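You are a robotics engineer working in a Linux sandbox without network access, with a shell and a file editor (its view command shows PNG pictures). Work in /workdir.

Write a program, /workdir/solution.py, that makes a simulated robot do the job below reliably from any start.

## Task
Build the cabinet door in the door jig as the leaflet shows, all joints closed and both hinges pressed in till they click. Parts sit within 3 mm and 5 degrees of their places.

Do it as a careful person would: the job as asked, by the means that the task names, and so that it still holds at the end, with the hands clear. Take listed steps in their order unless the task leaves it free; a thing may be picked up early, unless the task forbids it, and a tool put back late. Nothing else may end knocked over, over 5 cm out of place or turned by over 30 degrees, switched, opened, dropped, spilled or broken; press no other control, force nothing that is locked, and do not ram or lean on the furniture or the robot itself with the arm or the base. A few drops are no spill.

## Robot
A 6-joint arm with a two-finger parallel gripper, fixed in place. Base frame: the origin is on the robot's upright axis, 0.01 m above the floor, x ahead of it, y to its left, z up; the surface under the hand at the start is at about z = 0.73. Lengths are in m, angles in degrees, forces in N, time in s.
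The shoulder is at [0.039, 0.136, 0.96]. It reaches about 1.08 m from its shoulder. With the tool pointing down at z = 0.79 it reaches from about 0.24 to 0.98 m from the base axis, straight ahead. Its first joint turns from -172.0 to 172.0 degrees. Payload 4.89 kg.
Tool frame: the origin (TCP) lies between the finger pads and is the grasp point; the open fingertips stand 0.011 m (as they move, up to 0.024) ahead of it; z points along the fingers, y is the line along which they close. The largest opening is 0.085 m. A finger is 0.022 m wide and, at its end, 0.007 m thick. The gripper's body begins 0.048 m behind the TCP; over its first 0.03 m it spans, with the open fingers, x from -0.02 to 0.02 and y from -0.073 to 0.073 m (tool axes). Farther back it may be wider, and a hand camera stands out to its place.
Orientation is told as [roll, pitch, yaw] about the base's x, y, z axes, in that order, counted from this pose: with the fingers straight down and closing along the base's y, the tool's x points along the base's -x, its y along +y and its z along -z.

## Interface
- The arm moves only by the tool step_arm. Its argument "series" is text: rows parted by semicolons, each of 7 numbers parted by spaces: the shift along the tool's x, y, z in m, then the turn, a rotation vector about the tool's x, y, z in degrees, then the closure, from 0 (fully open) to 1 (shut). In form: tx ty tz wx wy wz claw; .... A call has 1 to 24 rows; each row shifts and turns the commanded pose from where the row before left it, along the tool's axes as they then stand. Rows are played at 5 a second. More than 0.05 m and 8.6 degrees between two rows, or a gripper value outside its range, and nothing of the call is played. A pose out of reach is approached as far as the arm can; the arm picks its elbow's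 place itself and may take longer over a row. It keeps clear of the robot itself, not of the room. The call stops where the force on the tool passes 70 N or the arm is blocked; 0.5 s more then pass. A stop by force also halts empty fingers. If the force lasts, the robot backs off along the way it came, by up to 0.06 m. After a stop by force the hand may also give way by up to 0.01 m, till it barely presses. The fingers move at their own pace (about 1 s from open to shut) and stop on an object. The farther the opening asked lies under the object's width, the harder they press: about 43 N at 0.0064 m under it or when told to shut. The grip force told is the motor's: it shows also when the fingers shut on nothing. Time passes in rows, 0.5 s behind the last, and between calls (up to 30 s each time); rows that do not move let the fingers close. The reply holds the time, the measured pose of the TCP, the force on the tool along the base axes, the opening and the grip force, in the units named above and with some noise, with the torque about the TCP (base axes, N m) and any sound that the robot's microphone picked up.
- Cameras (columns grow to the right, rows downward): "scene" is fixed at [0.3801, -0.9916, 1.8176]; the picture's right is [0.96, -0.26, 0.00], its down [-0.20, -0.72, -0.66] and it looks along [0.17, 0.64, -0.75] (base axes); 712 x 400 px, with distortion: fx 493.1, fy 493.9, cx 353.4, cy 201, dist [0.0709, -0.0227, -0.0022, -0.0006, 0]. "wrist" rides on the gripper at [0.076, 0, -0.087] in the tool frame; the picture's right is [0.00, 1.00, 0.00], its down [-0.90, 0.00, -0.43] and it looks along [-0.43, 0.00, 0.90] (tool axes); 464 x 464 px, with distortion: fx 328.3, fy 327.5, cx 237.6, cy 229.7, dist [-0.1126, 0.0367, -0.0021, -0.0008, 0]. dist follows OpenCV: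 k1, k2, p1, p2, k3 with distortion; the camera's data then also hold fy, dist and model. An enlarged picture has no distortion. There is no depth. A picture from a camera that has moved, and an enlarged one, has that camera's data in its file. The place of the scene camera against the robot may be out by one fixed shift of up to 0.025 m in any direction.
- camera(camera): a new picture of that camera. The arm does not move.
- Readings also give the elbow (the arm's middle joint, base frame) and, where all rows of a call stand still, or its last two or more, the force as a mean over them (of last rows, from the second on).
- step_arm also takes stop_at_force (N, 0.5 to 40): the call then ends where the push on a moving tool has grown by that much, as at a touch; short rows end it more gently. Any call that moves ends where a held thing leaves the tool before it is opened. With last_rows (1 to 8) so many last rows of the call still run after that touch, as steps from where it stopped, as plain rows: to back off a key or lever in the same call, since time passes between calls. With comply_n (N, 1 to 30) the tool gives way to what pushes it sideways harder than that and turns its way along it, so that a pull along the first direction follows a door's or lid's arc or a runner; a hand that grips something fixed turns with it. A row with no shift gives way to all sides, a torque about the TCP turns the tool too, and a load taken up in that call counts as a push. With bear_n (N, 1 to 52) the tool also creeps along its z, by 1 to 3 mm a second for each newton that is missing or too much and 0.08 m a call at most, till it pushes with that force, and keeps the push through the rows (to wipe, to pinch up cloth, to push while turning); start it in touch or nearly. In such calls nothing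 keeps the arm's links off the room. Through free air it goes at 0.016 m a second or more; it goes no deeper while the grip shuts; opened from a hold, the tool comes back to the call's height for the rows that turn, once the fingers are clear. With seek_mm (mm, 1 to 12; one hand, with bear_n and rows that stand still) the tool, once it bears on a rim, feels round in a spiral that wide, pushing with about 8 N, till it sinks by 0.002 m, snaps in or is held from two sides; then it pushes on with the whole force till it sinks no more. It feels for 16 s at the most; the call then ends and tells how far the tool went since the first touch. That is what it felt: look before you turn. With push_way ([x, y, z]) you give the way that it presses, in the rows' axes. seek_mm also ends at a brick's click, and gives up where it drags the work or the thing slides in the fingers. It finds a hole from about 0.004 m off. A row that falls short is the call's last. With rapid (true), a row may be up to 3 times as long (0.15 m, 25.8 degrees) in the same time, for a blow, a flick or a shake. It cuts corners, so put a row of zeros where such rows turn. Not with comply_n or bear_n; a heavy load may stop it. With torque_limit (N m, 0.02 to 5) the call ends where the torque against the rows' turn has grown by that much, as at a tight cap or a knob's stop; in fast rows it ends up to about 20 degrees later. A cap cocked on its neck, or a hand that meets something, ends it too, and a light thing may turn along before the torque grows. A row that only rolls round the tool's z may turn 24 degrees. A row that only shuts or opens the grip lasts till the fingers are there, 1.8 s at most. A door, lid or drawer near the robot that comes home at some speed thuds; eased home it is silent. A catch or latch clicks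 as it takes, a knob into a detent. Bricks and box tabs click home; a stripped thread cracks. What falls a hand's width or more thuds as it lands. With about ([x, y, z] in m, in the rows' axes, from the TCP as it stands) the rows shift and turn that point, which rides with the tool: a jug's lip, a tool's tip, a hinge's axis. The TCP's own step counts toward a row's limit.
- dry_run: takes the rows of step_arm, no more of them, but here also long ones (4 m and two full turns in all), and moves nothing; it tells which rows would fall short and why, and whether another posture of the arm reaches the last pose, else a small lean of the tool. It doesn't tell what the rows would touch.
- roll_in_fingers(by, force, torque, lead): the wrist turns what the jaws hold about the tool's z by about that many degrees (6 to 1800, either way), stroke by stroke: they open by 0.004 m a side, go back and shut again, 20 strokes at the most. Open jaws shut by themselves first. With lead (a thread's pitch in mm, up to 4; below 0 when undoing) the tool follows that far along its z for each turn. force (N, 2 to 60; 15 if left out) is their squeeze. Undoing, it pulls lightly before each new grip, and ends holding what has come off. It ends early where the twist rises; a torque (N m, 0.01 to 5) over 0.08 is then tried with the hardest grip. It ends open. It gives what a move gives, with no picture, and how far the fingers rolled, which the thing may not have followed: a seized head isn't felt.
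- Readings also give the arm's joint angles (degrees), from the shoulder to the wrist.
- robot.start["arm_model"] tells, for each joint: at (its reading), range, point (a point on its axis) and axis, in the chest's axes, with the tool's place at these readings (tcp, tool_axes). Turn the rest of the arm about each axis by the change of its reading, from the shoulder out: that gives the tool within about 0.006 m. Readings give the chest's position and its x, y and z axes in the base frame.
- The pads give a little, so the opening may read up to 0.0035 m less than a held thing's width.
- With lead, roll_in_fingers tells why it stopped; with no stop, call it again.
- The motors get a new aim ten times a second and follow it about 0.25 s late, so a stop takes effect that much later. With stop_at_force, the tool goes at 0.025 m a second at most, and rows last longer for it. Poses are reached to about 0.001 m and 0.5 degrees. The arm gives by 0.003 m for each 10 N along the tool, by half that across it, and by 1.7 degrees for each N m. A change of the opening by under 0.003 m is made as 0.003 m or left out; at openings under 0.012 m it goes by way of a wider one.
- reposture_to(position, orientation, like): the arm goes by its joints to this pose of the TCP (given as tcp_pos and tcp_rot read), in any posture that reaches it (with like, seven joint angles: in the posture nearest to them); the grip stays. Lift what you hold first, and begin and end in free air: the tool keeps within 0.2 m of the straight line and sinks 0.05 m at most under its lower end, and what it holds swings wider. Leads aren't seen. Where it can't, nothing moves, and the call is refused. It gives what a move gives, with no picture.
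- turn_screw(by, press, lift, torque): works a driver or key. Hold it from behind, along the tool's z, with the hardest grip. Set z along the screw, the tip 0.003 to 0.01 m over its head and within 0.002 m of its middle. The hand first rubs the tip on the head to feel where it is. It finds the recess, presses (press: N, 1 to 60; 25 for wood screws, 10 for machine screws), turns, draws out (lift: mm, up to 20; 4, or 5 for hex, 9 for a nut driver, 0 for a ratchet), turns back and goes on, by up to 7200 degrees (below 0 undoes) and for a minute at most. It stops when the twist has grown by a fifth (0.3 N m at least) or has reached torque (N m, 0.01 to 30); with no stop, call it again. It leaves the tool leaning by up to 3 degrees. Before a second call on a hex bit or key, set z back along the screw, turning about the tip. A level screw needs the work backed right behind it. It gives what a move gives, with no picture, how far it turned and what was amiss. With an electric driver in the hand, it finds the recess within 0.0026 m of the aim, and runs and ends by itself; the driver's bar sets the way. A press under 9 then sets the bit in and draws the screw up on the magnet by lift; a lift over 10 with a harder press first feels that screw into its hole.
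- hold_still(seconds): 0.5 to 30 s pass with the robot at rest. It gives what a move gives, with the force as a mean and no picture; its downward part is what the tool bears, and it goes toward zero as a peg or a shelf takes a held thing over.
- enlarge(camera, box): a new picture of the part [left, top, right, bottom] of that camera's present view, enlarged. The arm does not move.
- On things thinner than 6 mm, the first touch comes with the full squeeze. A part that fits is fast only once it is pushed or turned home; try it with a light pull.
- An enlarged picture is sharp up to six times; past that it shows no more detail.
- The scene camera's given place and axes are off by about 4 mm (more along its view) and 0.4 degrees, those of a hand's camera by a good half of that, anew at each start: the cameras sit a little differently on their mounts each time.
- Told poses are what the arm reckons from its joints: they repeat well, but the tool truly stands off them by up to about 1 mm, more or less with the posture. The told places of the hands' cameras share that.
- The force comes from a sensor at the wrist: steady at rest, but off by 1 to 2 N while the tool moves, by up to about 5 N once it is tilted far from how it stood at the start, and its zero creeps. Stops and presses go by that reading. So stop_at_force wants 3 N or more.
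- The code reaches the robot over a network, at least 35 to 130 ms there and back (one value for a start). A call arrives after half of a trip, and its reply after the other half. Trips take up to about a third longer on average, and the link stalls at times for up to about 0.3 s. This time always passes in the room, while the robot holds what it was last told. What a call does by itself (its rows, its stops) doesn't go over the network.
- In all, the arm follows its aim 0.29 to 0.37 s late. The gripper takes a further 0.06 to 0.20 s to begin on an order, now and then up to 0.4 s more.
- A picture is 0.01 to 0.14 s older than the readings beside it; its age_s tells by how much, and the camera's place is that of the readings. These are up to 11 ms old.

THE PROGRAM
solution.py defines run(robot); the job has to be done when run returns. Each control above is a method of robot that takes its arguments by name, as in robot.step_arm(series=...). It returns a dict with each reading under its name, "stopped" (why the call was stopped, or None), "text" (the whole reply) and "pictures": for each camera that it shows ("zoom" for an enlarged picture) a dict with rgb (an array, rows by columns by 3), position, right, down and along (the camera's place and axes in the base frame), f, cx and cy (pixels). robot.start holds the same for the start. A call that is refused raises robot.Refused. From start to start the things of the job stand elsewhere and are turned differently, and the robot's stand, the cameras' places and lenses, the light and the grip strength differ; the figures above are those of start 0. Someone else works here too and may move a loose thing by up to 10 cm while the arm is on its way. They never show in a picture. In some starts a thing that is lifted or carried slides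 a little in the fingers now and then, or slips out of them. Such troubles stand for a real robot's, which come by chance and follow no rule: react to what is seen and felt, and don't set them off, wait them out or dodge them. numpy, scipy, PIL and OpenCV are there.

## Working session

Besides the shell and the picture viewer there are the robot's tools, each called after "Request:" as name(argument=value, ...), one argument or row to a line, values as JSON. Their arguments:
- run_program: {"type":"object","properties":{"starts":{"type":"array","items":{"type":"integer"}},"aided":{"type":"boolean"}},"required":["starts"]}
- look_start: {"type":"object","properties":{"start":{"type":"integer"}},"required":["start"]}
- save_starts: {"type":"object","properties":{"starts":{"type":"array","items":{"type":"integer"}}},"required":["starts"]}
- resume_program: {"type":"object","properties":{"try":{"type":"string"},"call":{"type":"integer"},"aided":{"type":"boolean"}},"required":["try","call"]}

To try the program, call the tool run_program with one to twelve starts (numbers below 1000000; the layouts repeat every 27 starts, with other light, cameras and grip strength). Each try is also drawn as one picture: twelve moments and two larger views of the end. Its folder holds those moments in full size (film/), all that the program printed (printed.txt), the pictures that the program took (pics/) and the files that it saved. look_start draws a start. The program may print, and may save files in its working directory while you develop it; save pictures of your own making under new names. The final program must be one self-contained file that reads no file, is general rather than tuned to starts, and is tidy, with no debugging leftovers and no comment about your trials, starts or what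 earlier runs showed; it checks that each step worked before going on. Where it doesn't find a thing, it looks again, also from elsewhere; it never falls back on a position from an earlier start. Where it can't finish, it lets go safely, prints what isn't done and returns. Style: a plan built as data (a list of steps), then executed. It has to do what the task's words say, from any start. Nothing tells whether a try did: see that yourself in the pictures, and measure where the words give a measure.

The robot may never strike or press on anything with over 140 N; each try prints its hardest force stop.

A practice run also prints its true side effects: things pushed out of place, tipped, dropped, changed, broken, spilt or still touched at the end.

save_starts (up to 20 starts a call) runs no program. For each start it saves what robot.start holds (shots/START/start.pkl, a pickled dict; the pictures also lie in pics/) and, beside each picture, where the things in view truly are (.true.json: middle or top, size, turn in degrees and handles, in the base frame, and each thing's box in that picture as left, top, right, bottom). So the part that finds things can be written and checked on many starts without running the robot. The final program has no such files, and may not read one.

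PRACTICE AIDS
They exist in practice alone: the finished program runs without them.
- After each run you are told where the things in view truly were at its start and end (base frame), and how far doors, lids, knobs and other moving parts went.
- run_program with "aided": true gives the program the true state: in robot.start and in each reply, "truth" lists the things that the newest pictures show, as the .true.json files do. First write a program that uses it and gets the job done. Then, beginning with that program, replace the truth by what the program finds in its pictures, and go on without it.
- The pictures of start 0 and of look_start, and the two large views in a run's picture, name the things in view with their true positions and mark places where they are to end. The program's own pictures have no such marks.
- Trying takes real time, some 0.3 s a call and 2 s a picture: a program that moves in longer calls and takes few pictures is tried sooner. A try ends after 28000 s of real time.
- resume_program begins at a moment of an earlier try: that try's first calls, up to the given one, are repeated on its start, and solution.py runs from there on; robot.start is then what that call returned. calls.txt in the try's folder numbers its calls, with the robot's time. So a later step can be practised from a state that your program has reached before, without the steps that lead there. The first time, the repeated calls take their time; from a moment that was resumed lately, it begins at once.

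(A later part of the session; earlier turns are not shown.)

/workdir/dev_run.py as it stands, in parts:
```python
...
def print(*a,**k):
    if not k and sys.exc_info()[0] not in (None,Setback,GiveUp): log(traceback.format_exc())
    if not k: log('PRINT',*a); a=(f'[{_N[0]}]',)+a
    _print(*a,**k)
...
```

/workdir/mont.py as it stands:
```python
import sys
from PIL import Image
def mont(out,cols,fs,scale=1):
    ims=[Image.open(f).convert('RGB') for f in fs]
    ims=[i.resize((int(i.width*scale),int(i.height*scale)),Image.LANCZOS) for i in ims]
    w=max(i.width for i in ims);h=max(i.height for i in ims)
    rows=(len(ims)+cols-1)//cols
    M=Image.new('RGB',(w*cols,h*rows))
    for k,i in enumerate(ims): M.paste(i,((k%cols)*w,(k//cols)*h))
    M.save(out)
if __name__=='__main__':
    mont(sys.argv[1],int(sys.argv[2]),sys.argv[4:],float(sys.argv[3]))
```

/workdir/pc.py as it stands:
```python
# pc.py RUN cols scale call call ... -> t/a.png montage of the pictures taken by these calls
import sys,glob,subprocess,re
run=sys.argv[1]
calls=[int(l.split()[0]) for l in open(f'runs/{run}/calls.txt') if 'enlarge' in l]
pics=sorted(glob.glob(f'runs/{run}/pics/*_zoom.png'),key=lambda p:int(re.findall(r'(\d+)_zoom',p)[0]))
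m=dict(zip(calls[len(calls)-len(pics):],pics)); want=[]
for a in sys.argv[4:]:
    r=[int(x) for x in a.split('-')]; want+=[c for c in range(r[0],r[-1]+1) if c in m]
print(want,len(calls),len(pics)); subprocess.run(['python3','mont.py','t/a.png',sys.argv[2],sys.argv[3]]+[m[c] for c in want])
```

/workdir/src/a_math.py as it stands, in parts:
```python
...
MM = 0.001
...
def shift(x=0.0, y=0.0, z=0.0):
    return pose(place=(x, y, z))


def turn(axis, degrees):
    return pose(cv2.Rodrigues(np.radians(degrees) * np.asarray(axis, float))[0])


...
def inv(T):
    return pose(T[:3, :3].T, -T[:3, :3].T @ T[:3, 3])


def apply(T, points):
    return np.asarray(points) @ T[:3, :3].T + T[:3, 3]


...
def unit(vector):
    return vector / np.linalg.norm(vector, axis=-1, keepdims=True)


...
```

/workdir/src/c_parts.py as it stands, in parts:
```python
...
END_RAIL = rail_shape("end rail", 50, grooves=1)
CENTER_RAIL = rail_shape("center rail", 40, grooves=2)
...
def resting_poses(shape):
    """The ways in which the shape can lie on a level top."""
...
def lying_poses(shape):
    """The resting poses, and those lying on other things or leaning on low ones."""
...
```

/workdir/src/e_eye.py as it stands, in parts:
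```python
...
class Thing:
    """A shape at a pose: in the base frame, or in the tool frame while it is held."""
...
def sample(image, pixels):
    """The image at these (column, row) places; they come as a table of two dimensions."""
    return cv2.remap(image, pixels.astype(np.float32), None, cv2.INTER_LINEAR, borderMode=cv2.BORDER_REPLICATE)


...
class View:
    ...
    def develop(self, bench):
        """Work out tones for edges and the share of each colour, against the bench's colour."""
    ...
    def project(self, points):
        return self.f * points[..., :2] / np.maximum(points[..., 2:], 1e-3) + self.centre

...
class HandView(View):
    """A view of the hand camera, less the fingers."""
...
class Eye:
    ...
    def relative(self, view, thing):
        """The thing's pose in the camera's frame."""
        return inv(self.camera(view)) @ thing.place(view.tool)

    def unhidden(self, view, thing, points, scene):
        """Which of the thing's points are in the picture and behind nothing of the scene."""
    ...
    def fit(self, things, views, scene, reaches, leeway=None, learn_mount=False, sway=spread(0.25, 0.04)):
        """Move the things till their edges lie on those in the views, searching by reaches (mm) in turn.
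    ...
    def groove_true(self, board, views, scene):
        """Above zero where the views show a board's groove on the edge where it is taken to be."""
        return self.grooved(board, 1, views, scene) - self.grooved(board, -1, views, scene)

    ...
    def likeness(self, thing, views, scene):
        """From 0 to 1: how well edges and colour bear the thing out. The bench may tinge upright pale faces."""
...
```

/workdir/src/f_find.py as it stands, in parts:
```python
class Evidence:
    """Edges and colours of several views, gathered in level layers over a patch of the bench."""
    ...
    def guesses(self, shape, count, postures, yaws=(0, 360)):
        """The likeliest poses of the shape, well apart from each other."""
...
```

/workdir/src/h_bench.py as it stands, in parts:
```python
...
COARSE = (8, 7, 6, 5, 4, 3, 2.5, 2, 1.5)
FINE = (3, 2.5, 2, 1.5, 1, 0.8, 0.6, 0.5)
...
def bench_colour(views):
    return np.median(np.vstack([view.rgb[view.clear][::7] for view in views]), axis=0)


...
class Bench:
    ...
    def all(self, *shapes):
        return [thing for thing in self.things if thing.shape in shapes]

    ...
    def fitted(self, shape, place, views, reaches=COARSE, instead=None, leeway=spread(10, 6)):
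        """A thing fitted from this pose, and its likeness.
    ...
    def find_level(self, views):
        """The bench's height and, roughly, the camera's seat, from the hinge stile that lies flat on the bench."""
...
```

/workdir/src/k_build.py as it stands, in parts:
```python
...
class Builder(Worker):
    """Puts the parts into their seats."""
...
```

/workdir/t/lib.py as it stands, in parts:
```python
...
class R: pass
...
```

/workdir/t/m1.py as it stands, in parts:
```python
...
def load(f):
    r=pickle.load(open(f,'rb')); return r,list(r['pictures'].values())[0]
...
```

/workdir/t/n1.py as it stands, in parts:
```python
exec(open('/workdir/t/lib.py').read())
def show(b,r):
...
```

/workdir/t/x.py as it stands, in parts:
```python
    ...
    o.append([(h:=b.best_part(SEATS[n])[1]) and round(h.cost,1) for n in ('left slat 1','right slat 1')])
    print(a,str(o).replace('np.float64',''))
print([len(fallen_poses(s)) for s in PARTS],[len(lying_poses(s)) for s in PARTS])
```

View /workdir/t/a.png

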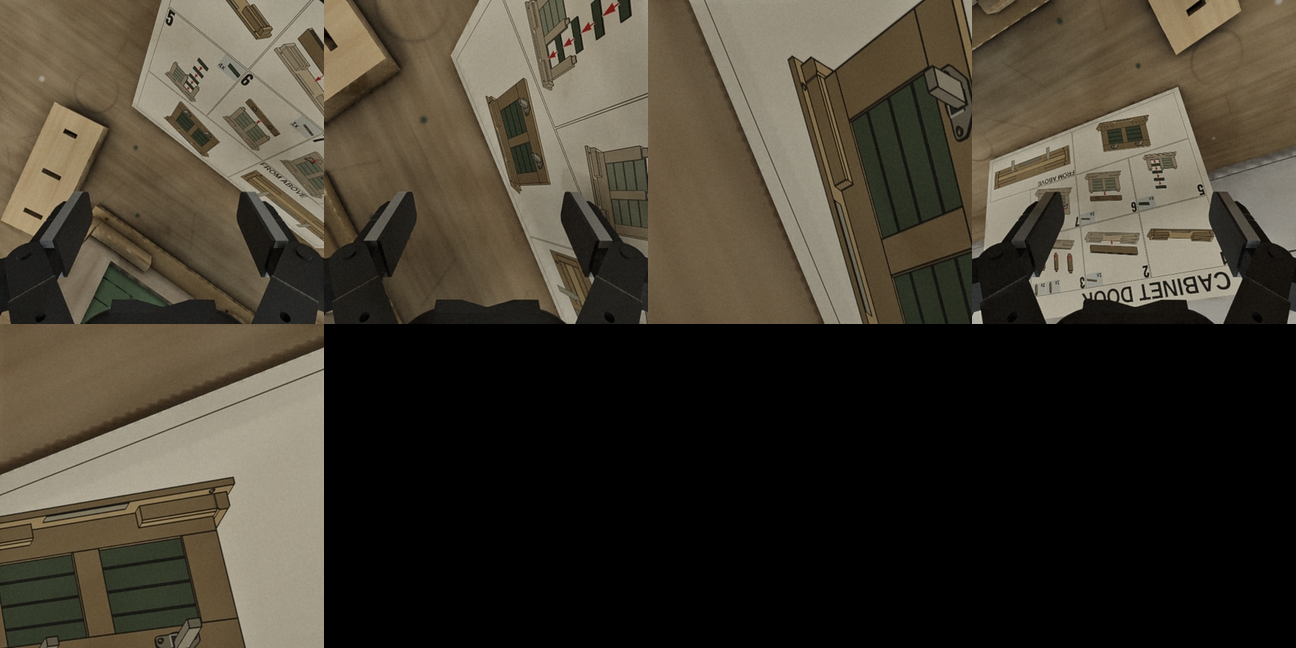

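```bash
cd /workdir && cat > t/pos.py <<'EOF'
import glob,re,json,numpy as np,sys
run=sys.argv[1]; a,b=int(sys.argv[2]),int(sys.argv[3])
L=[l.split() for l in open(f'runs/{run}/calls.txt')]
calls=[int(l[0]) for l in L if l[3]=='enlarge']
pics=sorted(glob.glob(f'runs/{run}/pics/*_zoom.json'),key=lambda p:int(re.findall(r'(\d+)_zoom',p)[0]))
m=dict(zip(calls,pics)); last=None
for c in calls:
    if a<=c<=b:
        j=json.load(open(m[c])); p=np.array(j['position'])
        if p[2]<1.3 and (last is None or np.abs(p-last).max()>0.002):
            v=np.array(j['along'])-0.2*np.array(j['down']); print(c,p.round(2),(p+v*(0.76-p[2])/v[2]).round(2)[:2],end=' | ')
        last=p
EOF
python3 t/pos.py 058_start1017 120 420; sed -n '/def groove_true/,/^    def /p' src/e_eye.py
```

```text
120 [ 0.82 -0.13  0.92] [ 0.82 -0.18] | 127 [ 0.82 -0.13  0.92] [ 0.82 -0.18] | 135 [ 0.82 -0.13  0.92] [ 0.82 -0.18] | 147 [ 0.59 -0.18  1.  ] [ 0.83 -0.18] | 150 [0.73 0.09 0.95] [0.78 0.18] | 153 [0.78 0.2  0.97] [0.78 0.18] | 156 [0.88 0.13 0.89] [0.76 0.19] | 164 [ 0.79 -0.18  1.05] [ 0.97 -0.19] | 172 [ 0.79 -0.18  1.04] [ 0.95 -0.19] | 181 [ 0.79 -0.18  1.03] [ 0.95 -0.19] | 188 [ 0.79 -0.18  1.03] [ 0.95 -0.19] | 200 [ 0.66 -0.18  1.03] [ 0.93 -0.18] | 204 [0.8  0.19 0.89] [0.87 0.3 ] | 208 [0.87 0.41 0.93] [0.87 0.32] | 211 [0.83 0.34 0.93] [0.83 0.34] | 217 [ 0.7  -0.01  0.86] [ 5.52 -0.18] | 224 [0.82 0.34 0.91] [0.81 0.35] | 233 [0.87 0.41 0.92] [0.87 0.32] | 237 [0.8  0.18 0.89] [0.87 0.3 ] | 240 [0.82 0.34 0.92] [0.9  0.29] | 247 [ 0.69 -0.01  0.94] [ 1.   -0.02] | 254 [ 0.69 -0.01  0.92] [ 0.97 -0.02] | 266 [ 0.66 -0.01  1.03] [ 0.94 -0.01] | 270 [ 0.85 -0.1   0.92] [ 0.94 -0.1 ] | 273 [ 0.95 -0.2   0.92] [ 0.95 -0.11] | 277 [ 0.86 -0.28  1.08] [ 0.95 -0.13] | 279 [ 0.92 -0.09  1.12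] [ 0.95 -0.13] | 281 [ 0.77 -0.13  1.08] [ 0.95 -0.13] | 283 [ 0.79 -0.04  1.08] [ 0.95 -0.13] | 285 [0.86 0.02 1.08] [ 0.95 -0.13] | 287 [ 0.87 -0.12  0.92] [ 0.94 -0.16] | 291 [ 0.98 -0.15  0.95] [ 0.95 -0.16] | 295 [ 0.92 -0.31  0.85] [ 0.94 -0.22] | 302 [ 0.76 -0.35  1.04] [ 1.04 -0.36] | 310 [ 0.92 -0.28  0.84] [ 0.94 -0.2 ] | 319 [ 0.87 -0.12  0.92] [ 0.95 -0.16] | 323 [ 0.98 -0.15  0.95] [ 0.95 -0.16] | 327 [ 0.92 -0.3   0.86] [ 0.94 -0.2 ] | 334 [0.76 0.14 0.85] [0.76 0.22] | 342 [0.89 0.2  0.89] [0.77 0.27] | 346 [0.62 0.27 0.89] [0.75 0.28] | 349 [0.77 0.47 0.82] [0.77 0.37] | 356 [ 0.79 -0.35  1.07] [ 0.97 -0.36] | 364 [ 0.79 -0.35  1.05] [ 0.96 -0.36] | 371 [ 0.78 -0.35  1.05] [ 0.96 -0.36] | 381 [ 0.78 -0.35  1.05] [ 0.96 -0.36] | 390 [ 0.79 -0.35  1.06] [ 0.96 -0.36] | 403 [ 0.79 -0.35  1.06] [ 0.96 -0.36] | 412 [ 0.78 -0.35  1.06] [ 0.96 -0.36] | 418 [ 0.78 -0.35  1.06] [ 0.96 -0.36] |     def groove_true(self, board, views, scene):
        """Above zero where the views show a board's groove on the edge where it is taken to be."""
        return self.grooved(board, 1, views, scene) - self.grooved(board, -1, views, scene)

    def topmost(self, slat, views, scene):
```

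```bash
cd /workdir && python3 pc.py 058_start1017 4 0.7 205 206 209 210 288 289 292 293 217 218 219 220 302 303; sed -n '/def grooved/,/def groove_true/p' src/e_eye.py
```

```text
[205, 209, 288, 292, 217, 218, 219, 220, 302, 303] 520 520
    def grooved(self, board, side, views, scene):
        """From -1 to 1: whether the views show a groove along this edge of a board. Nil if they hide the edge."""
        across, frame = np.arange(-6, 6.1, 0.5), GROOVES[board.shape]
        run = np.linspace(-0.6, 0.6, 61) * board.shape.radius / MM
        grid = np.array([[(side * 25, y, z) for y in across] for z in run]) * MM
        verdicts, weights = [0], [1]
        for view in views:
            T = self.relative(view, board) @ frame
            eye = inv(T)[:3, 3] - grid.mean((0, 1))
            width = side * unit(eye[:2])[0] * np.ptp(across) * MM * view.f / np.linalg.norm(eye)
            seen = self.unhidden(view, board, apply(frame, grid.mean(1)), set(scene) - {board})
            if width > 6 and seen.sum() > 10:
                light = sample(view.tones, view.project(apply(T, grid[seen])))[..., 0]
                profile = np.median(np.log(light + 0.05), axis=0)
                steps = np.std(profile - np.polyval(np.polyfit(across, profile, 3), across))
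                verdicts.append(np.clip(np.log(steps / 0.02 + 1e-6), -1, 1))
                weights.append(width - 5)
        return np.average(verdicts, weights=weights)

    def groove_true(self, board, views, scene):
```

View /workdir/t/a.png

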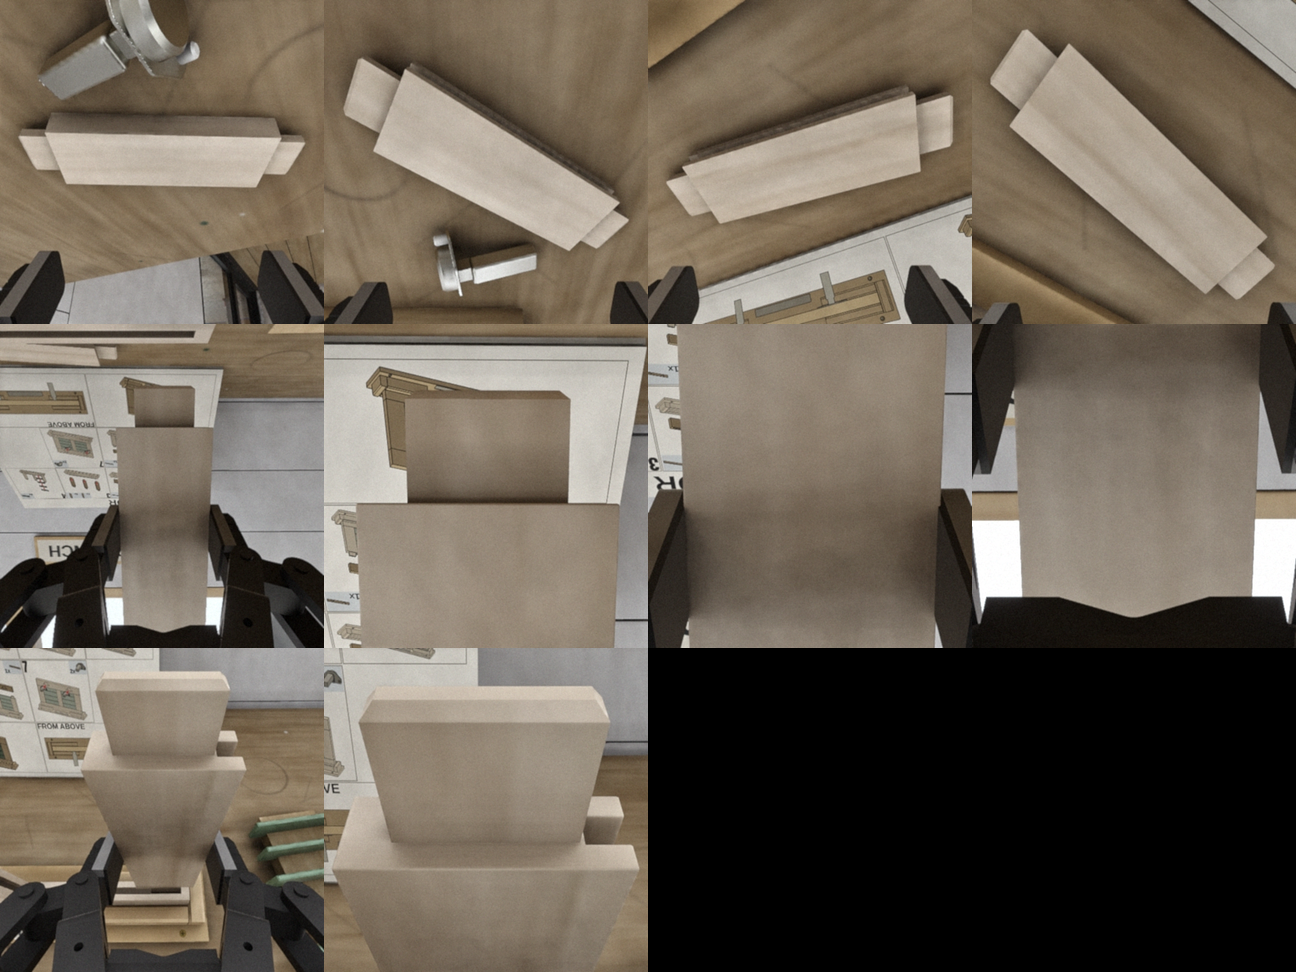

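Request:
save_starts(
  starts=[1017,1014],
)

```text
shots/1017: start.pkl, pics/000_scene.true.json, pics/000_wrist.true.json
shots/1014: start.pkl, pics/000_scene.true.json, pics/000_wrist.true.json
```

```bash
cd /workdir && cat t/lib.py; sed -n 1,110p src/e_eye.py
```

```text
import pickle,glob,sys,time,os
os.chdir('/workdir')
exec(compile(''.join(open(f).read() for f in sorted(glob.glob('src/*.py'))),'solution.py','exec'))
exec(open('dev_tools.py').read().replace("open('log.txt','w',buffering=1)","sys.stdout"))
np.set_printoptions(precision=3,suppress=True,linewidth=170)
class R: pass
def mkview(v,tint=None):
    T=v['told']; pic=dict(rgb=v['rgb'],f=v['f'],cx=v['centre'][0]+.5,cy=v['centre'][1]+.5,right=T[:3,0],down=T[:3,1],along=T[:3,2],position=T[:3,3])
    w=SideView(pic,v['stand'],v['gap'],T,v['tool'],v['balls']) if 'balls' in v else HandView(pic,v['stand'],v['gap']); w.call=v['call']
    if tint is not None: w.develop(tint)
    return w
def load(path):
    d=pickle.load(open(path,'rb')); r=R(); r.start=d['start']
    V=[mkview(v) for v in d['views']]
    b=Bench(r); b.tint=np.median(np.vstack([v.rgb[v.clear][::7] for v in V[4:8]]),0)
    for v in V: v.develop(b.tint)
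    _TRUTH.clear()
    _TRUTH.update(d['truth'] if 'truth' in d else {(t['name'],tuple(t['centre'])):t for v in d['views'] for t in v['truth']})
    _TRUTH.update({(t['name'],tuple(t['centre'])):t for t in d['start'].get('truth',[])})
    return b,V,d
def err(t):
    n={'slat':'door slat','leaflet':'door leaflet','row of slats':'slat block'}.get(t.shape.name,t.shape.name); c=[x for x in _TRUTH.values() if x['name']==n]
    return min([np.linalg.norm(t.middle-x['centre']) for x in c],default=0)*1e3
def sheet(ims,cols,out='t/a.png'):
    w,h=ims[0].size; S=Image.new('RGB',(w*cols,h*((len(ims)+cols-1)//cols)))
    for i,m in enumerate(ims): S.paste(m,(i%cols*w,i//cols*h))
    S.save(out)
import json
def picview(run,n,gap,tint,stand=0):
    calls=[int(l.split()[0]) for l in open(f'runs/{run}/calls.txt') if 'enlarge' in l]
    fs=sorted(glob.glob(f'runs/{run}/pics/*_zoom.png'),key=lambda f:int(os.path.basename(f).split('_')[0]))
    f=dict(zip(calls[::-1],fs[::-1]))[n]
    j=json.load(open(f[:-3]+'json')); j['rgb']=np.array(Image.open(f).convert('RGB'))
    v=HandView(j,stand,gap); v.develop(tint); v.call=n; return v
def offline(path):
    st=pickle.load(open('runs/'+path,'rb')); st=st.get('state',st); r=R()
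    r.start=dict(pickle.load(open('shots/0/start.pkl','rb')),arm_model=st['model']); b=Builder(r); restore(b,st); return b
Eye.fit=_fit

import re
def unfmt(s):
    a,b=re.findall(r'\[([^\]]*)\]',s)[:2]
    return pose(Rotation.from_rotvec(eval(b),degrees=True).as_matrix(),np.array(eval(a))/1e3)
def ck_before(run,n): return run+'/ck%d.pkl'%max(c for c in [int(re.findall(r'ck(\d+)',f)[0]) for f in glob.glob(f'runs/{run}/ck*.pkl')] if c<=n)
def looks_before(run,n,stands,tint,gap=0.0851):
    L=[(int(l.split()[0]),'enlarge' in l) for l in open(f'runs/{run}/calls.txt') if l[0].isdigit()]; L=[x for x in L if x[0]<=n]; out=[]; k=0; prev=False
    for c,e in L[::-1]:
        if e and not prev: k+=1
        if k>stands: break
        if e: out.append(picview(run,c,gap,tint,k))
        prev=e
    return out[::-1]
def picfile(run,n):
    calls=[int(l.split()[0]) for l in open(f'runs/{run}/calls.txt') if 'enlarge' in l]
    fs=sorted(glob.glob(f'runs/{run}/pics/*_zoom.png'),key=lambda f:int(os.path.basename(f).split('_')[0]))
    f=dict(zip(calls[::-1],fs[::-1]))[n]
    j=json.load(open(f[:-3]+'json')); j['rgb']=np.array(Image.open(f).convert('RGB')); return j
def door_views_before(run,n,b,gap=0.0851):
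    L=[(int(l.split()[0]),'enlarge' in l) for l in open(f'runs/{run}/calls.txt') if l[0].isdigit()]; L=[x for x in L if x[0]<=n]
    while not L[-1][1]: L.pop()
    cs=[]
    while L[-1][1]: cs.insert(0,L.pop()[0])
    V=[]
    for c in cs:
        j=picfile(run,c)
        if j['rgb'].shape[0]==j['rgb'].shape[1]: v=HandView(j,0,gap); v.develop(b.tint)
        else:
            tool=V[0].tool; q=b.arm.kinematics.angles(tool,20); v=SideView(j,SIDE_STAND,gap,b.side_camera,tool,b.arm.kinematics.balls(q)); v.develop(b.side_tint)
        v.call=c; V.append(v)
    return V
def inspections(run):
    "(call, seat name, outcome) of the first inspection in each step"
    out=[]; step=None
    for l in open(f'runs/{run}/log.txt'):
        m=re.match(r'\[(\d+) \d+s\] +(.*)',l)
        if not m: continue
        n,t=int(m[1]),m[2]
        if t.startswith('STEP fit the'): step=re.match(r'STEP fit the (.*) t=',t)[1]
        elif step and (t.startswith('inspect') or 'set in anew' in t or 'is not in its seat' in t): out.append((n,step,t[-40:].strip()))
    return out
def mk(a):
    st=pickle.load(open(f't/state{a}.pkl','rb')); r=R(); r.start=dict(pickle.load(open('shots/0/start.pkl','rb')),arm_model=st['model']); b=Builder(r); restore(b,st); return b
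def build_to(b,n):
    for name in list(SEATS)[1:n+1]:
        s=SEATS[name]; t=max(b.loose(s.shape),key=lambda t:np.linalg.norm(t.middle[:2])); t.seat=s; t.pose=b.jig.pose@s.pose
# ---------------------------------------------------------------- seeing

class Thing:
    """A shape at a pose: in the base frame, or in the tool frame while it is held."""

    def __init__(self, shape, place, held=False):
        self.shape, self.pose, self.held = shape, place, held
        self.seat = None
        self.groove_seen = 0.0

    @property
    def middle(self):
        return apply(self.pose, self.shape.middle)

    @property
    def corners(self):
        return apply(self.pose, self.shape.corners)

    def place(self, tool):
        """Its pose in the base frame while the tool has this pose."""
        return tool @ self.pose if self.held else self.pose


def sample(image, pixels):
    """The image at these (column, row) places; they come as a table of two dimensions."""
    return cv2.remap(image, pixels.astype(np.float32), None, cv2.INTER_LINEAR, borderMode=cv2.BORDER_REPLICATE)


def ramp(values, start, end):
    return np.clip((values - start) / (end - start), 0, 1)


def spread(millimetres, degrees):
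    """Six standard deviations of a pose; each argument is one number or one for each axis."""
    return np.r_[np.broadcast_to(millimetres, 3) * MM, np.radians(np.broadcast_to(degrees, 3))]


def camera_pose(picture):
    axes = np.c_[picture["right"], picture["down"], picture["along"]]
    return pose(Rotation.from_matrix(axes).as_matrix(), picture["position"])


class View:
    """An undistorted picture. Views of one stand were taken by one camera without moving."""

    def __init__(self, picture, stand, told, tool):
        self.rgb, self.f, self.stand = picture["rgb"], picture["f"], stand
        self.centre = np.array([picture["cx"], picture["cy"]]) - 0.5
        self.told, self.tool = told, tool
        self.clear = self.tones = self.colours = None

    def beside(self, bodies):
        """How far each pixel lies from these convex bodies, given by corners in the camera's frame."""
        free = np.ones(self.rgb.shape[:2], np.uint8)
        for corners in bodies:
            pixels = self.project(np.maximum(corners, [-np.inf, -np.inf, 0.01]))
            cv2.fillConvexPoly(free, cv2.convexHull(pixels.astype(np.int32)), 0)
        return cv2.distanceTransform(free, cv2.DIST_L2, 3)

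    def mask(self, covered, margin):
        """Leave out these pixels, a margin about them and the picture's border."""
        self.clear = np.pad(cv2.distanceTransform(np.uint8(~covered), cv2.DIST_L2, 3)[3:-3, 3:-3] > margin, 3)

    def develop(self, bench):
        """Work out tones for edges and the share of each colour, against the bench's colour."""
        rgb = self.rgb.astype(np.float32)
        red, green, blue = cv2.split(np.log((cv2.GaussianBlur(rgb, (0, 0), 0.9) + 8) / np.float32(bench + 8)))
        light = cv2.GaussianBlur(rgb.mean(2), (0, 0), 0.6) / np.float32(bench.mean())
        cool, leafy = blue - red, green - (red + blue) / 2
        lit = ramp(light, 0.1, 0.7)
        self.tones = cv2.merge([light, 1.5 * cool * lit, 3 * leafy * lit])
        plain = ramp(leafy, 0.04, 0.015)
        self.colours = cv2.merge([ramp(cool, 0.07, 0.13) * ramp(cool, 0.31, 0.25) * plain * lit,
                                  ramp(cool, 0.13, 0.08) * ramp(light, 0.98, 1.18) * plain,
                                  ramp(leafy, 0.03, 0.065) * ramp(light, 0.1, 0.3),
                                  ramp(cool, 0.18, 0.26) * plain * lit])
        self.clear[3:-3, 3:-3] |= cv2.dilate(self.colours[3:-3, 3:-3, GREEN], np.ones((25, 1), np.uint8)) > 0.8

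    def project(self, points):
        return self.f * points[..., :2] / np.maximum(points[..., 2:], 1e-3) + self.centre

    def shows(self, pixels):
        rows, columns = np.clip(pixels[:, ::-1].round(), 0, np.subtract(self.clear.shape, 1)).astype(int).T
        return self.clear[rows, columns]


class HandView(View):
    """A view of the hand camera, less the fingers."""

    def __init__(self, picture, stand, gap):
        told = camera_pose(picture)
        super().__init__(picture, stand, told, told @ inv(CAMERA))
        hand = [apply(inv(CAMERA), solid.corners) for solid in hand_solids(round(gap / MM))]
        dark = cv2.blur(self.rgb.max(2), (3, 3)) < 66
        self.mask((self.beside(hand[:8]) == 0) | (dark & (self.beside(hand[:11]) < self.f * 0.05)), 3 + self.f * 0.008)


class SideView(View):
    """A view of the fixed camera, less the arm and the hand."""

    def __init__(self, picture, stand, gap, camera, tool, balls):
        super().__init__(picture, stand, camera, tool)
        back, disc = inv(camera), np.array(ring(0, 0, 0, 2))[:, [0, 2, 1]]
        robot = [apply(back @ tool, solid.corners) for solid in hand_solids(round(gap / MM))]
        robot += [apply(back, middle) + (radius + 5 * MM) * disc for middle, radius in zip(*balls)]
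        self.mask(self.beside(robot) == 0, 2 + self.f * 0.002)


class Eye:
    """Fits things to views. It also learns how the camera truly sits on its mount."""
```

```bash
cd /workdir && cat > t/g1.py <<'EOF'
# collect end-rail refresh views from runs -> t/gr/RUN.pkl
exec(open('/workdir/t/lib.py').read())
os.makedirs('t/gr',exist_ok=True)
def collect(run):
    L=[l.split() for l in open(f'runs/{run}/calls.txt')]
    calls=[int(l[0]) for l in L if l[3]=='enlarge']
    fs=dict(zip(calls,sorted(glob.glob(f'runs/{run}/pics/*_zoom.png'),key=lambda f:int(os.path.basename(f).split('_')[0]))))
    def pic(c):
        j=json.load(open(fs[c][:-3]+'json')); j['rgb']=np.array(Image.open(fs[c]).convert('RGB')); return j
    r=R(); r.start=pickle.load(open('shots/0/start.pkl','rb')); b=Builder(r)
    V=[HandView(pic(c),k,0.0851) for k,c in enumerate(calls[:18])]
    b.tint=bench_colour(V)
    for v in V: v.develop(b.tint)
    b.find_level(V)
    stands=[]
    for c in calls[18:260]:
        j=json.load(open(fs[c][:-3]+'json')); p=np.array(j['position'])
        if p[2]>1.3: continue
        if stands and np.abs(stands[-1][0]-p).max()<0.002: stands[-1][2].append(c)
        else: stands.append((p,unit(np.array(j['along'])-0.2*np.array(j['down'])),[c]))
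    out=[]
    for A,B in zip(stands,stands[1:]):
        for d1,d2 in itertools.product((0.2,0.28),repeat=2):
            m=A[0]+d1*A[1]
            if np.linalg.norm(m-B[0]-d2*B[1])<0.006 and np.linalg.norm(A[0]-B[0])>0.03:
                W=[]
                for k,S in enumerate((A,B)):
                    for c in S[2]: v=HandView(pic(c),k,0.0851); v.develop(b.tint); v.call=c; W.append(v)
                ev=Evidence(b.eye,W,m[:2]-0.13,m[:2]+0.13,b.level)
                tr=[b.fitted(END_RAIL,T,W,COARSE+FINE[4:]) for T in ev.guesses(END_RAIL,6,lying_poses(END_RAIL))]
                tr+=[b.fitted(END_RAIL,shift(*m[:2],b.level)@turn(Z,a)@resting_poses(END_RAIL)[0],W,COARSE+FINE[4:]) for a in range(0,180,12)]
                t,l=max(tr,key=lambda p:p[1])
                if l>0.62 and np.linalg.norm(t.middle-m)<0.012: out.append((t.pose,l,[(pic(v.call),v.stand,v.call) for v in W]))
    pickle.dump((b.eye.mount,b.tint,out),open(f't/gr/{run}.pkl','wb')); print(run,[(o[2][0][2],round(o[1],2)) for o in out],flush=True)
for run in sys.argv[1:]:
    try: collect(run)
    except Exception as e: print(run,'ERR',repr(e))
EOF
R=$(cd runs; ls -d 058_* 049_* 045_* 048_* | sort -r); A=$(echo "$R" | awk 'NR%2==0'); B=$(echo "$R" | awk 'NR%2==1')
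export OMP_NUM_THREADS=1 OPENBLAS_NUM_THREADS=1; (timeout 1500 python3 t/g1.py $A > t/g1a.txt 2>&1 &) ; timeout 560 python3 t/g1.py $B > t/g1b.txt 2>&1; cat t/g1a.txt t/g1b.txt | sed 's/np.float64//g' | cut -c1-150
```

```text
058_start1022 [(82, (0.69)), (138, (0.83)), (166, (0.87)), (187, (0.74)), (224, (0.9)), (262, (0.82))]
058_start1020 [(113, (0.65)), (157, (0.79)), (226, (0.73)), (247, (0.79))]
058_start1018 [(92, (0.89)), (113, (0.66)), (149, (0.75)), (188, (0.81)), (217, (0.83))]
058_start1016 [(59, (0.79)), (183, (0.87)), (225, (0.84)), (258, (0.85))]
058_start1014 [(58, (0.83)), (299, (0.63)), (342, (0.82)), (380, (0.81))]
058_start1012 [(57, (0.82)), (78, (0.8)), (167, (0.85)), (217, (0.84))]
049_start1010 [(58, (0.66)), (102, (0.86)), (196, (0.83)), (234, (0.82))]
049_start1008 [(154, (0.86)), (192, (0.87))]
049_start1006 [(90, (0.75)), (194, (0.89)), (223, (0.9)), (262, (0.74))]
049_start1004 [(60, (0.78)), (165, (0.85)), (199, (0.73))]
049_start1002 [(181, (0.83)), (223, (0.7))]
049_start1000 [(57, (0.79)), (148, (0.69)), (193, (0.78)), (220, (0.72)), (279, (0.75))]
048_start53 [(57, (0.69)), (126, (0.73)), (177, (0.76)), (215, (0.78))]
048_start51 [(59, (0.65)), (117, (0.71)), (173, (0.63)), (214, (0.89)), (256, (0.78)), (277, (0.87))]
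048_start49 [(57, (0.66)), (100, (0.88)), (195, (0.88)), (232, (0.88))]
058_start1023 [(58, (0.63)), (122, (0.72)), (251, (0.86)), (289, (0.78)), (310, (0.87))]
058_start1021 [(58, (0.66)), (106, (0.86)), (177, (0.73)), (214, (0.84))]
058_start1019 [(79, (0.85)), (107, (0.76)), (174, (0.69)), (212, (0.81)), (252, (0.7))]
058_start1017 [(58, (0.86)), (204, (0.8)), (233, (0.83)), (287, (0.86)), (319, (0.83)), (342, (0.83))]
058_start1015 [(156, (0.65)), (203, (0.88)), (242, (0.85))]
058_start1013 [(58, (0.66)), (118, (0.72)), (156, (0.81)), (195, (0.87))]
049_start1011 [(60, (0.88)), (98, (0.67)), (155, (0.65))]
049_start1009 [(80, (0.85)), (135, (0.64)), (172, (0.73)), (214, (0.78))]
049_start1007 [(106, (0.73)), (148, (0.8)), (193, (0.72))]
049_start1005 [(57, (0.62)), (163, (0.88)), (201, (0.77))]
049_start1003 [(57, (0.72)), (79, (0.77)), (104, (0.77)), (164, (0.63)), (247, (0.72))]
049_start1001 [(90, (0.79)), (132, (0.72))]
048_start74 [(81, (0.89)), (109, (0.79)), (168, (0.71)), (208, (0.84)), (250, (0.86))]
048_start52 [(79, (0.66)), (185, (0.77)), (226, (0.78))]
048_start50 [(58, (0.66)), (82, (0.75)), (138, (0.83)), (160, (0.64)), (198, (0.88)), (238, (0.86))]
```

```bash
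cd /workdir && cat > t/g2.py <<'EOF'
exec(open('/workdir/t/lib.py').read())
r=R(); r.start=pickle.load(open('shots/0/start.pkl','rb'))
data=[]
for f in sorted(glob.glob('t/gr/0*.pkl')):
    mount,tint,out=pickle.load(open(f,'rb')); b=Builder(r); b.eye.mount=mount
    for P,l,pics in out:
        W=[]
        for p,k,c in pics: v=HandView(p,k,0.0851); v.develop(tint); v.call=c; W.append(v)
        t=Thing(END_RAIL,P); c=Thing(CENTER_RAIL,P); b.eye.fit([c],W,[],COARSE+FINE[4:]); c2=Thing(CENTER_RAIL,P@shift(5*MM)); b.eye.fit([c2],W,[],COARSE+FINE[4:]); c3=Thing(CENTER_RAIL,P@shift(-5*MM)); b.eye.fit([c3],W,[],COARSE+FINE[4:])
        if max(b.eye.likeness(x,W,[]) for x in (c,c2,c3))>b.eye.likeness(t,W,[]): continue
        across=np.arange(-14,14.1,0.25); run=np.linspace(-0.6,0.6,61)*END_RAIL.radius/MM; strips=[]
        for side in (1,-1):
            grid=np.array([[(side*25,y,z) for y in across] for z in run])*MM
            for v in W:
                T=b.eye.relative(v,t); eye=inv(T)[:3,3]-grid.mean((0,1)); u=unit(eye[:2])
                width=side*u[0]*12*MM*v.f/np.linalg.norm(eye); seen=b.eye.unhidden(v,t,grid.mean(1),[])
                if width>0 and seen.sum()>10: strips.append((side,width,u,sample(v.tones,v.project(apply(T,grid[seen])))[...,0]))
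        g=b.eye.groove_true(t,W,[])
        data.append((f[5:-4],W[0].call,l,P[2,:3],g,strips))
        print(f[5:-4],W[0].call,'%.2f'%l,P[2,:3].round(1),'%.2f'%g,[(s[0],round(s[1])) for s in strips],flush=True)
pickle.dump(data,open('t/gr/all.pk','wb'))
EOF
sleep 200; python3 t/g2.py > t/g2.txt; wc -l t/g2.txt; grep "1017" t/g2.txt; python3 - <<'EOF'
import pickle,numpy as np
d=pickle.load(open('/workdir/t/gr/all.pk','rb'))
print(np.sort(np.abs([x[4] for x in d])).round(2))
print(np.percentile([s[1] for x in d for s in x[5]],[0,5,10,25,50,75,90]).round(1))
EOF
```

```text
126 t/g2.txt
058_start1017 58 0.86 [-0.3 -1.   0. ] -0.95 [(1, 0), (1, 1), (-1, 12), (-1, 17)]
058_start1017 204 0.80 [ 0. -1.  0.] 1.00 [(1, 6), (1, 9), (-1, 13), (-1, 17)]
058_start1017 233 0.83 [ 0. -1.  0.] 1.06 [(1, 6), (1, 9), (-1, 13), (-1, 17)]
058_start1017 287 0.86 [ 0. -1.  0.] 0.07 [(1, 0), (1, 0), (-1, 7), (-1, 9)]
058_start1017 319 0.83 [ 0. -1.  0.] -0.05 [(-1, 6), (-1, 9)]
058_start1017 342 0.83 [ 0. -1. -0.] 1.82 [(1, 13), (1, 17), (-1, 11), (-1, 16)]
[0.   0.01 0.05 0.07 0.14 0.21 0.35 0.4  0.59 0.63 0.65 0.65 0.72 0.75
 0.75 0.76 0.77 0.79 0.79 0.81 0.88 0.95 0.95 0.95 0.95 0.95 0.95 0.95
 0.95 0.95 0.95 0.95 0.95 0.95 0.95 0.95 0.95 0.95 0.95 0.97 0.98 1.
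 1.06 1.08 1.22 1.3  1.32 1.34 1.42 1.43 1.45 1.45 1.47 1.53 1.56 1.59
 1.59 1.61 1.62 1.63 1.64 1.65 1.66 1.66 1.67 1.7  1.73 1.74 1.74 1.76
 1.76 1.77 1.78 1.78 1.79 1.8  1.8  1.81 1.82 1.83 1.83 1.83 1.84 1.84
 1.84 1.85 1.85 1.85 1.85 1.86 1.87 1.89 1.89 1.89 1.9  1.9  1.9  1.9
 1.9  1.9  1.9  1.9  1.9  1.9  1.9  1.9  1.9  1.9  1.9  1.9  1.9  1.9
 1.9  1.9  1.9  1.9  1.9  1.9  1.9  1.9  1.9  1.9  1.9  1.9  1.91 1.91]
[ 0.   3.8  5.7 11.3 12.8 16.8 17.1]
```

```bash
cd /workdir && python3 - <<'EOF'
import glob,re,numpy as np
H=[];Rf=[]
for f in sorted(glob.glob('runs/04[0238]_*/log.txt')+glob.glob('runs/05[03]_*/log.txt')):
    L=open(f).read().split('\n'); cur=[]; ref=[]
    for a,b in zip(L,L[1:]):
        m=re.search(r'groove end rail (\S+)',b)
        if m: (cur if 'held' in a else ref).append(float(m[1]))
        if 'inspect' in b and cur: H.append((f[5:-8],ref[-1],cur)); cur=[]
print(len(H)); print(np.sort([max(h[2]) for h in H]).round(1))
for h in H:
    if abs(h[1])<0.6 or min(h[2])<-0.1: print(h)
EOF
python3 pc.py 058_start1017 3 0.7 221 222 305 306 307 308 251 252
```

```text
100
[0.  0.6 0.7 0.8 0.8 0.8 0.8 0.8 0.8 0.9 0.9 0.9 0.9 0.9 0.9 0.9 0.9 0.9
 0.9 0.9 0.9 0.9 0.9 0.9 0.9 0.9 0.9 0.9 0.9 0.9 0.9 0.9 0.9 0.9 0.9 0.9
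 0.9 0.9 0.9 0.9 0.9 0.9 0.9 0.9 0.9 0.9 0.9 0.9 0.9 0.9 0.9 0.9 0.9 0.9
 0.9 0.9 0.9 0.9 0.9 0.9 0.9 0.9 0.9 0.9 0.9 0.9 0.9 0.9 0.9 0.9 0.9 0.9
 0.9 0.9 0.9 0.9 0.9 0.9 0.9 0.9 0.9 0.9 0.9 0.9 0.9 0.9 0.9 0.9 0.9 0.9
 0.9 0.9 0.9 0.9 0.9 0.9 0.9 1.  1.  1. ]
('040_start61', -0.14, [0.92, 0.92])
('040_start67', 0.5, [0.91, 0.92])
('042_start81', 0.5, [0.9, 0.9])
('042_start83', 0.36, [0.89, 0.9, 0.89])
('042_start86', 0.52, [0.92, 0.93])
('043_start115', -0.2, [0.91, 0.92])
('043_start93', 0.42, [0.87, 0.88])
('048_start50', 0.59, [0.9, 0.91])
[221, 222, 305, 306, 307, 251, 252] 520 520
```

View /workdir/t/a.png

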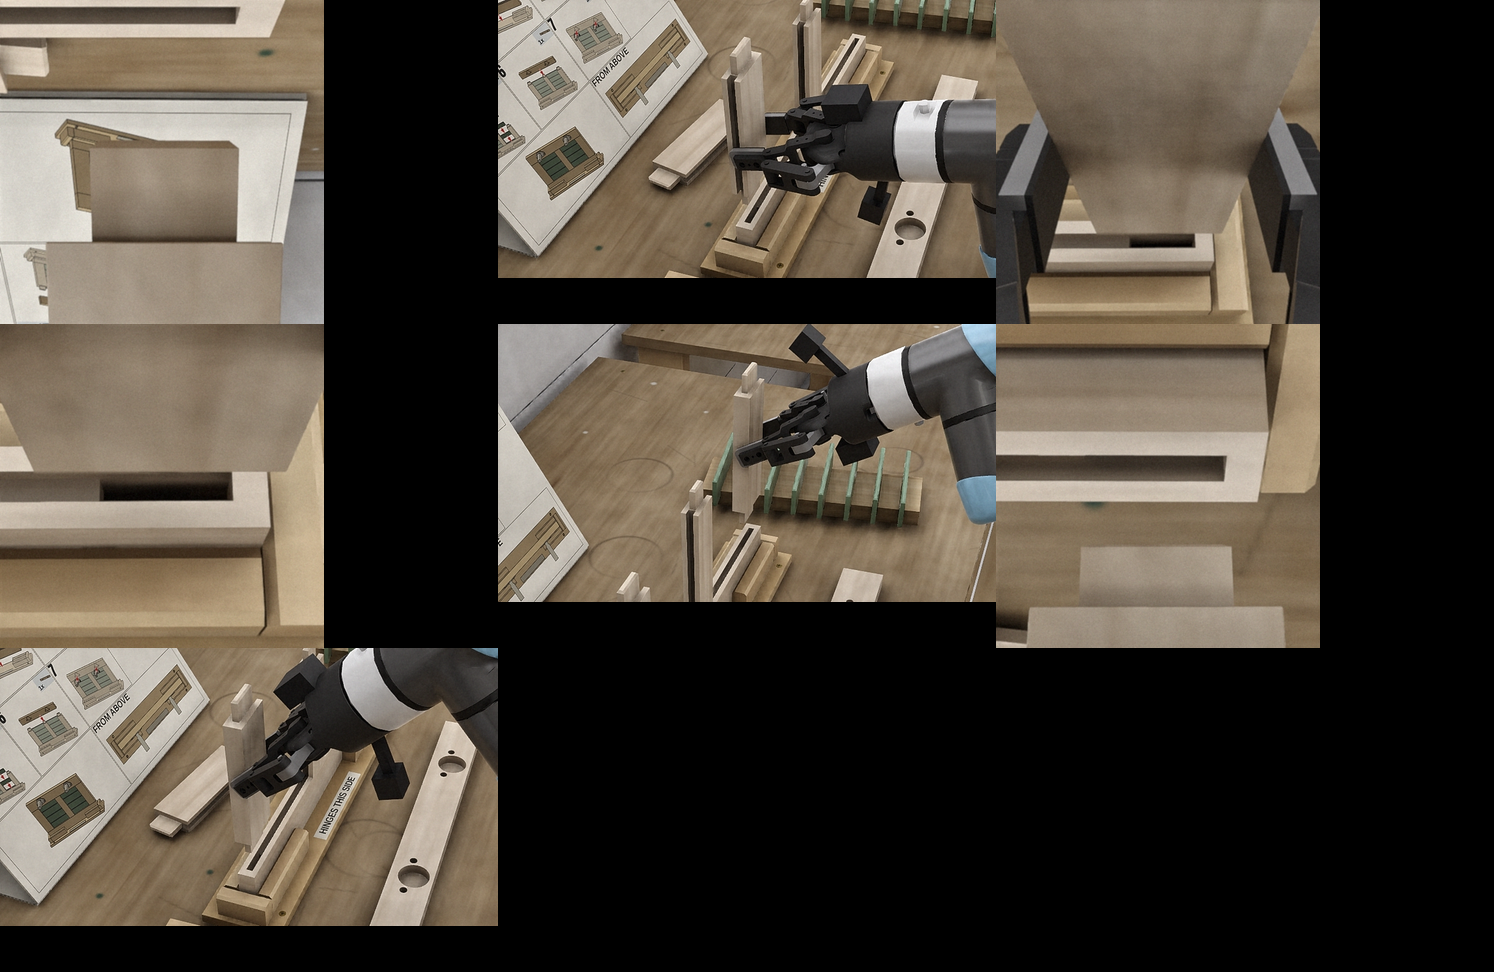

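```bash
cd /workdir && python3 t/pos.py 058_start1014 95 345
```

```text
100 [ 0.78 -0.08  0.92] [ 0.78 -0.12] | 112 [ 0.58 -0.01  0.99] [ 0.79 -0.13] | 115 [0.67 0.27 0.92] [0.74 0.31] | 118 [0.84 0.27 0.92] [0.76 0.31] | 121 [0.75 0.3  0.93] [0.8  0.31] | 128 [ 0.64 -0.12  0.88] [ 1.07 -0.15] | 135 [ 0.64 -0.12  0.86] [ 1.   -0.15] | 144 [ 0.64 -0.12  0.86] [ 1.   -0.15] | 153 [ 0.64 -0.11  0.86] [ 1.   -0.15] | 165 [ 0.64 -0.12  0.86] [ 1.   -0.15] | 174 [ 0.64 -0.12  0.86] [ 1.01 -0.15] | 184 [ 0.65 -0.12  0.86] [ 1.   -0.15] | 193 [ 0.65 -0.12  0.86] [ 1.01 -0.15] | 201 [ 0.64 -0.12  0.86] [ 1.   -0.15] | 210 [ 0.64 -0.12  0.86] [ 1.   -0.15] | 223 [ 0.64 -0.11  0.86] [ 1.   -0.15] | 232 [ 0.64 -0.11  0.86] [ 1.   -0.15] | 241 [ 0.64 -0.11  0.86] [ 1.   -0.15] | 249 [ 0.64 -0.12  0.86] [ 1.   -0.15] | 260 [ 0.64 -0.11  0.86] [ 1.   -0.15] | 269 [ 0.64 -0.11  0.86] [ 1.   -0.15] | 279 [ 0.65 -0.12  0.86] [ 1.01 -0.15] | 290 [0.78 0.3  0.92] [0.83 0.3 ] | 299 [0.73 0.33 0.94] [0.75 0.32] | 302 [0.8  0.23 0.92] [0.76 0.31] | 305 [0.75 0.32 0.92] [0.71 0.32] | 311 [ 0.65 -0.12  0.88] [ 1.09 -0.15] | 319 [ 0.65 -0.12  0.86] [ 1.02 -0.14] | 326 [ 0.65 -0.12  0.86] [ 1.01 -0.14] | 338 [ 0.62 -0.13  1.02] [ 0.89 -0.13] | 342 [ 0.7  -0.46  0.88] [ 0.69 -0.58] | 345 [ 0.57 -0.67  0.88] [ 0.68 -0.61] | 
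```

```bash
cd /workdir && python3 pc.py 058_start1014 4 0.7 135 136 139 140 326 327 330 331 116 119 121 112
```

```text
[135, 136, 139, 140, 326, 327, 330, 331, 116, 119, 121, 112] 453 453
```

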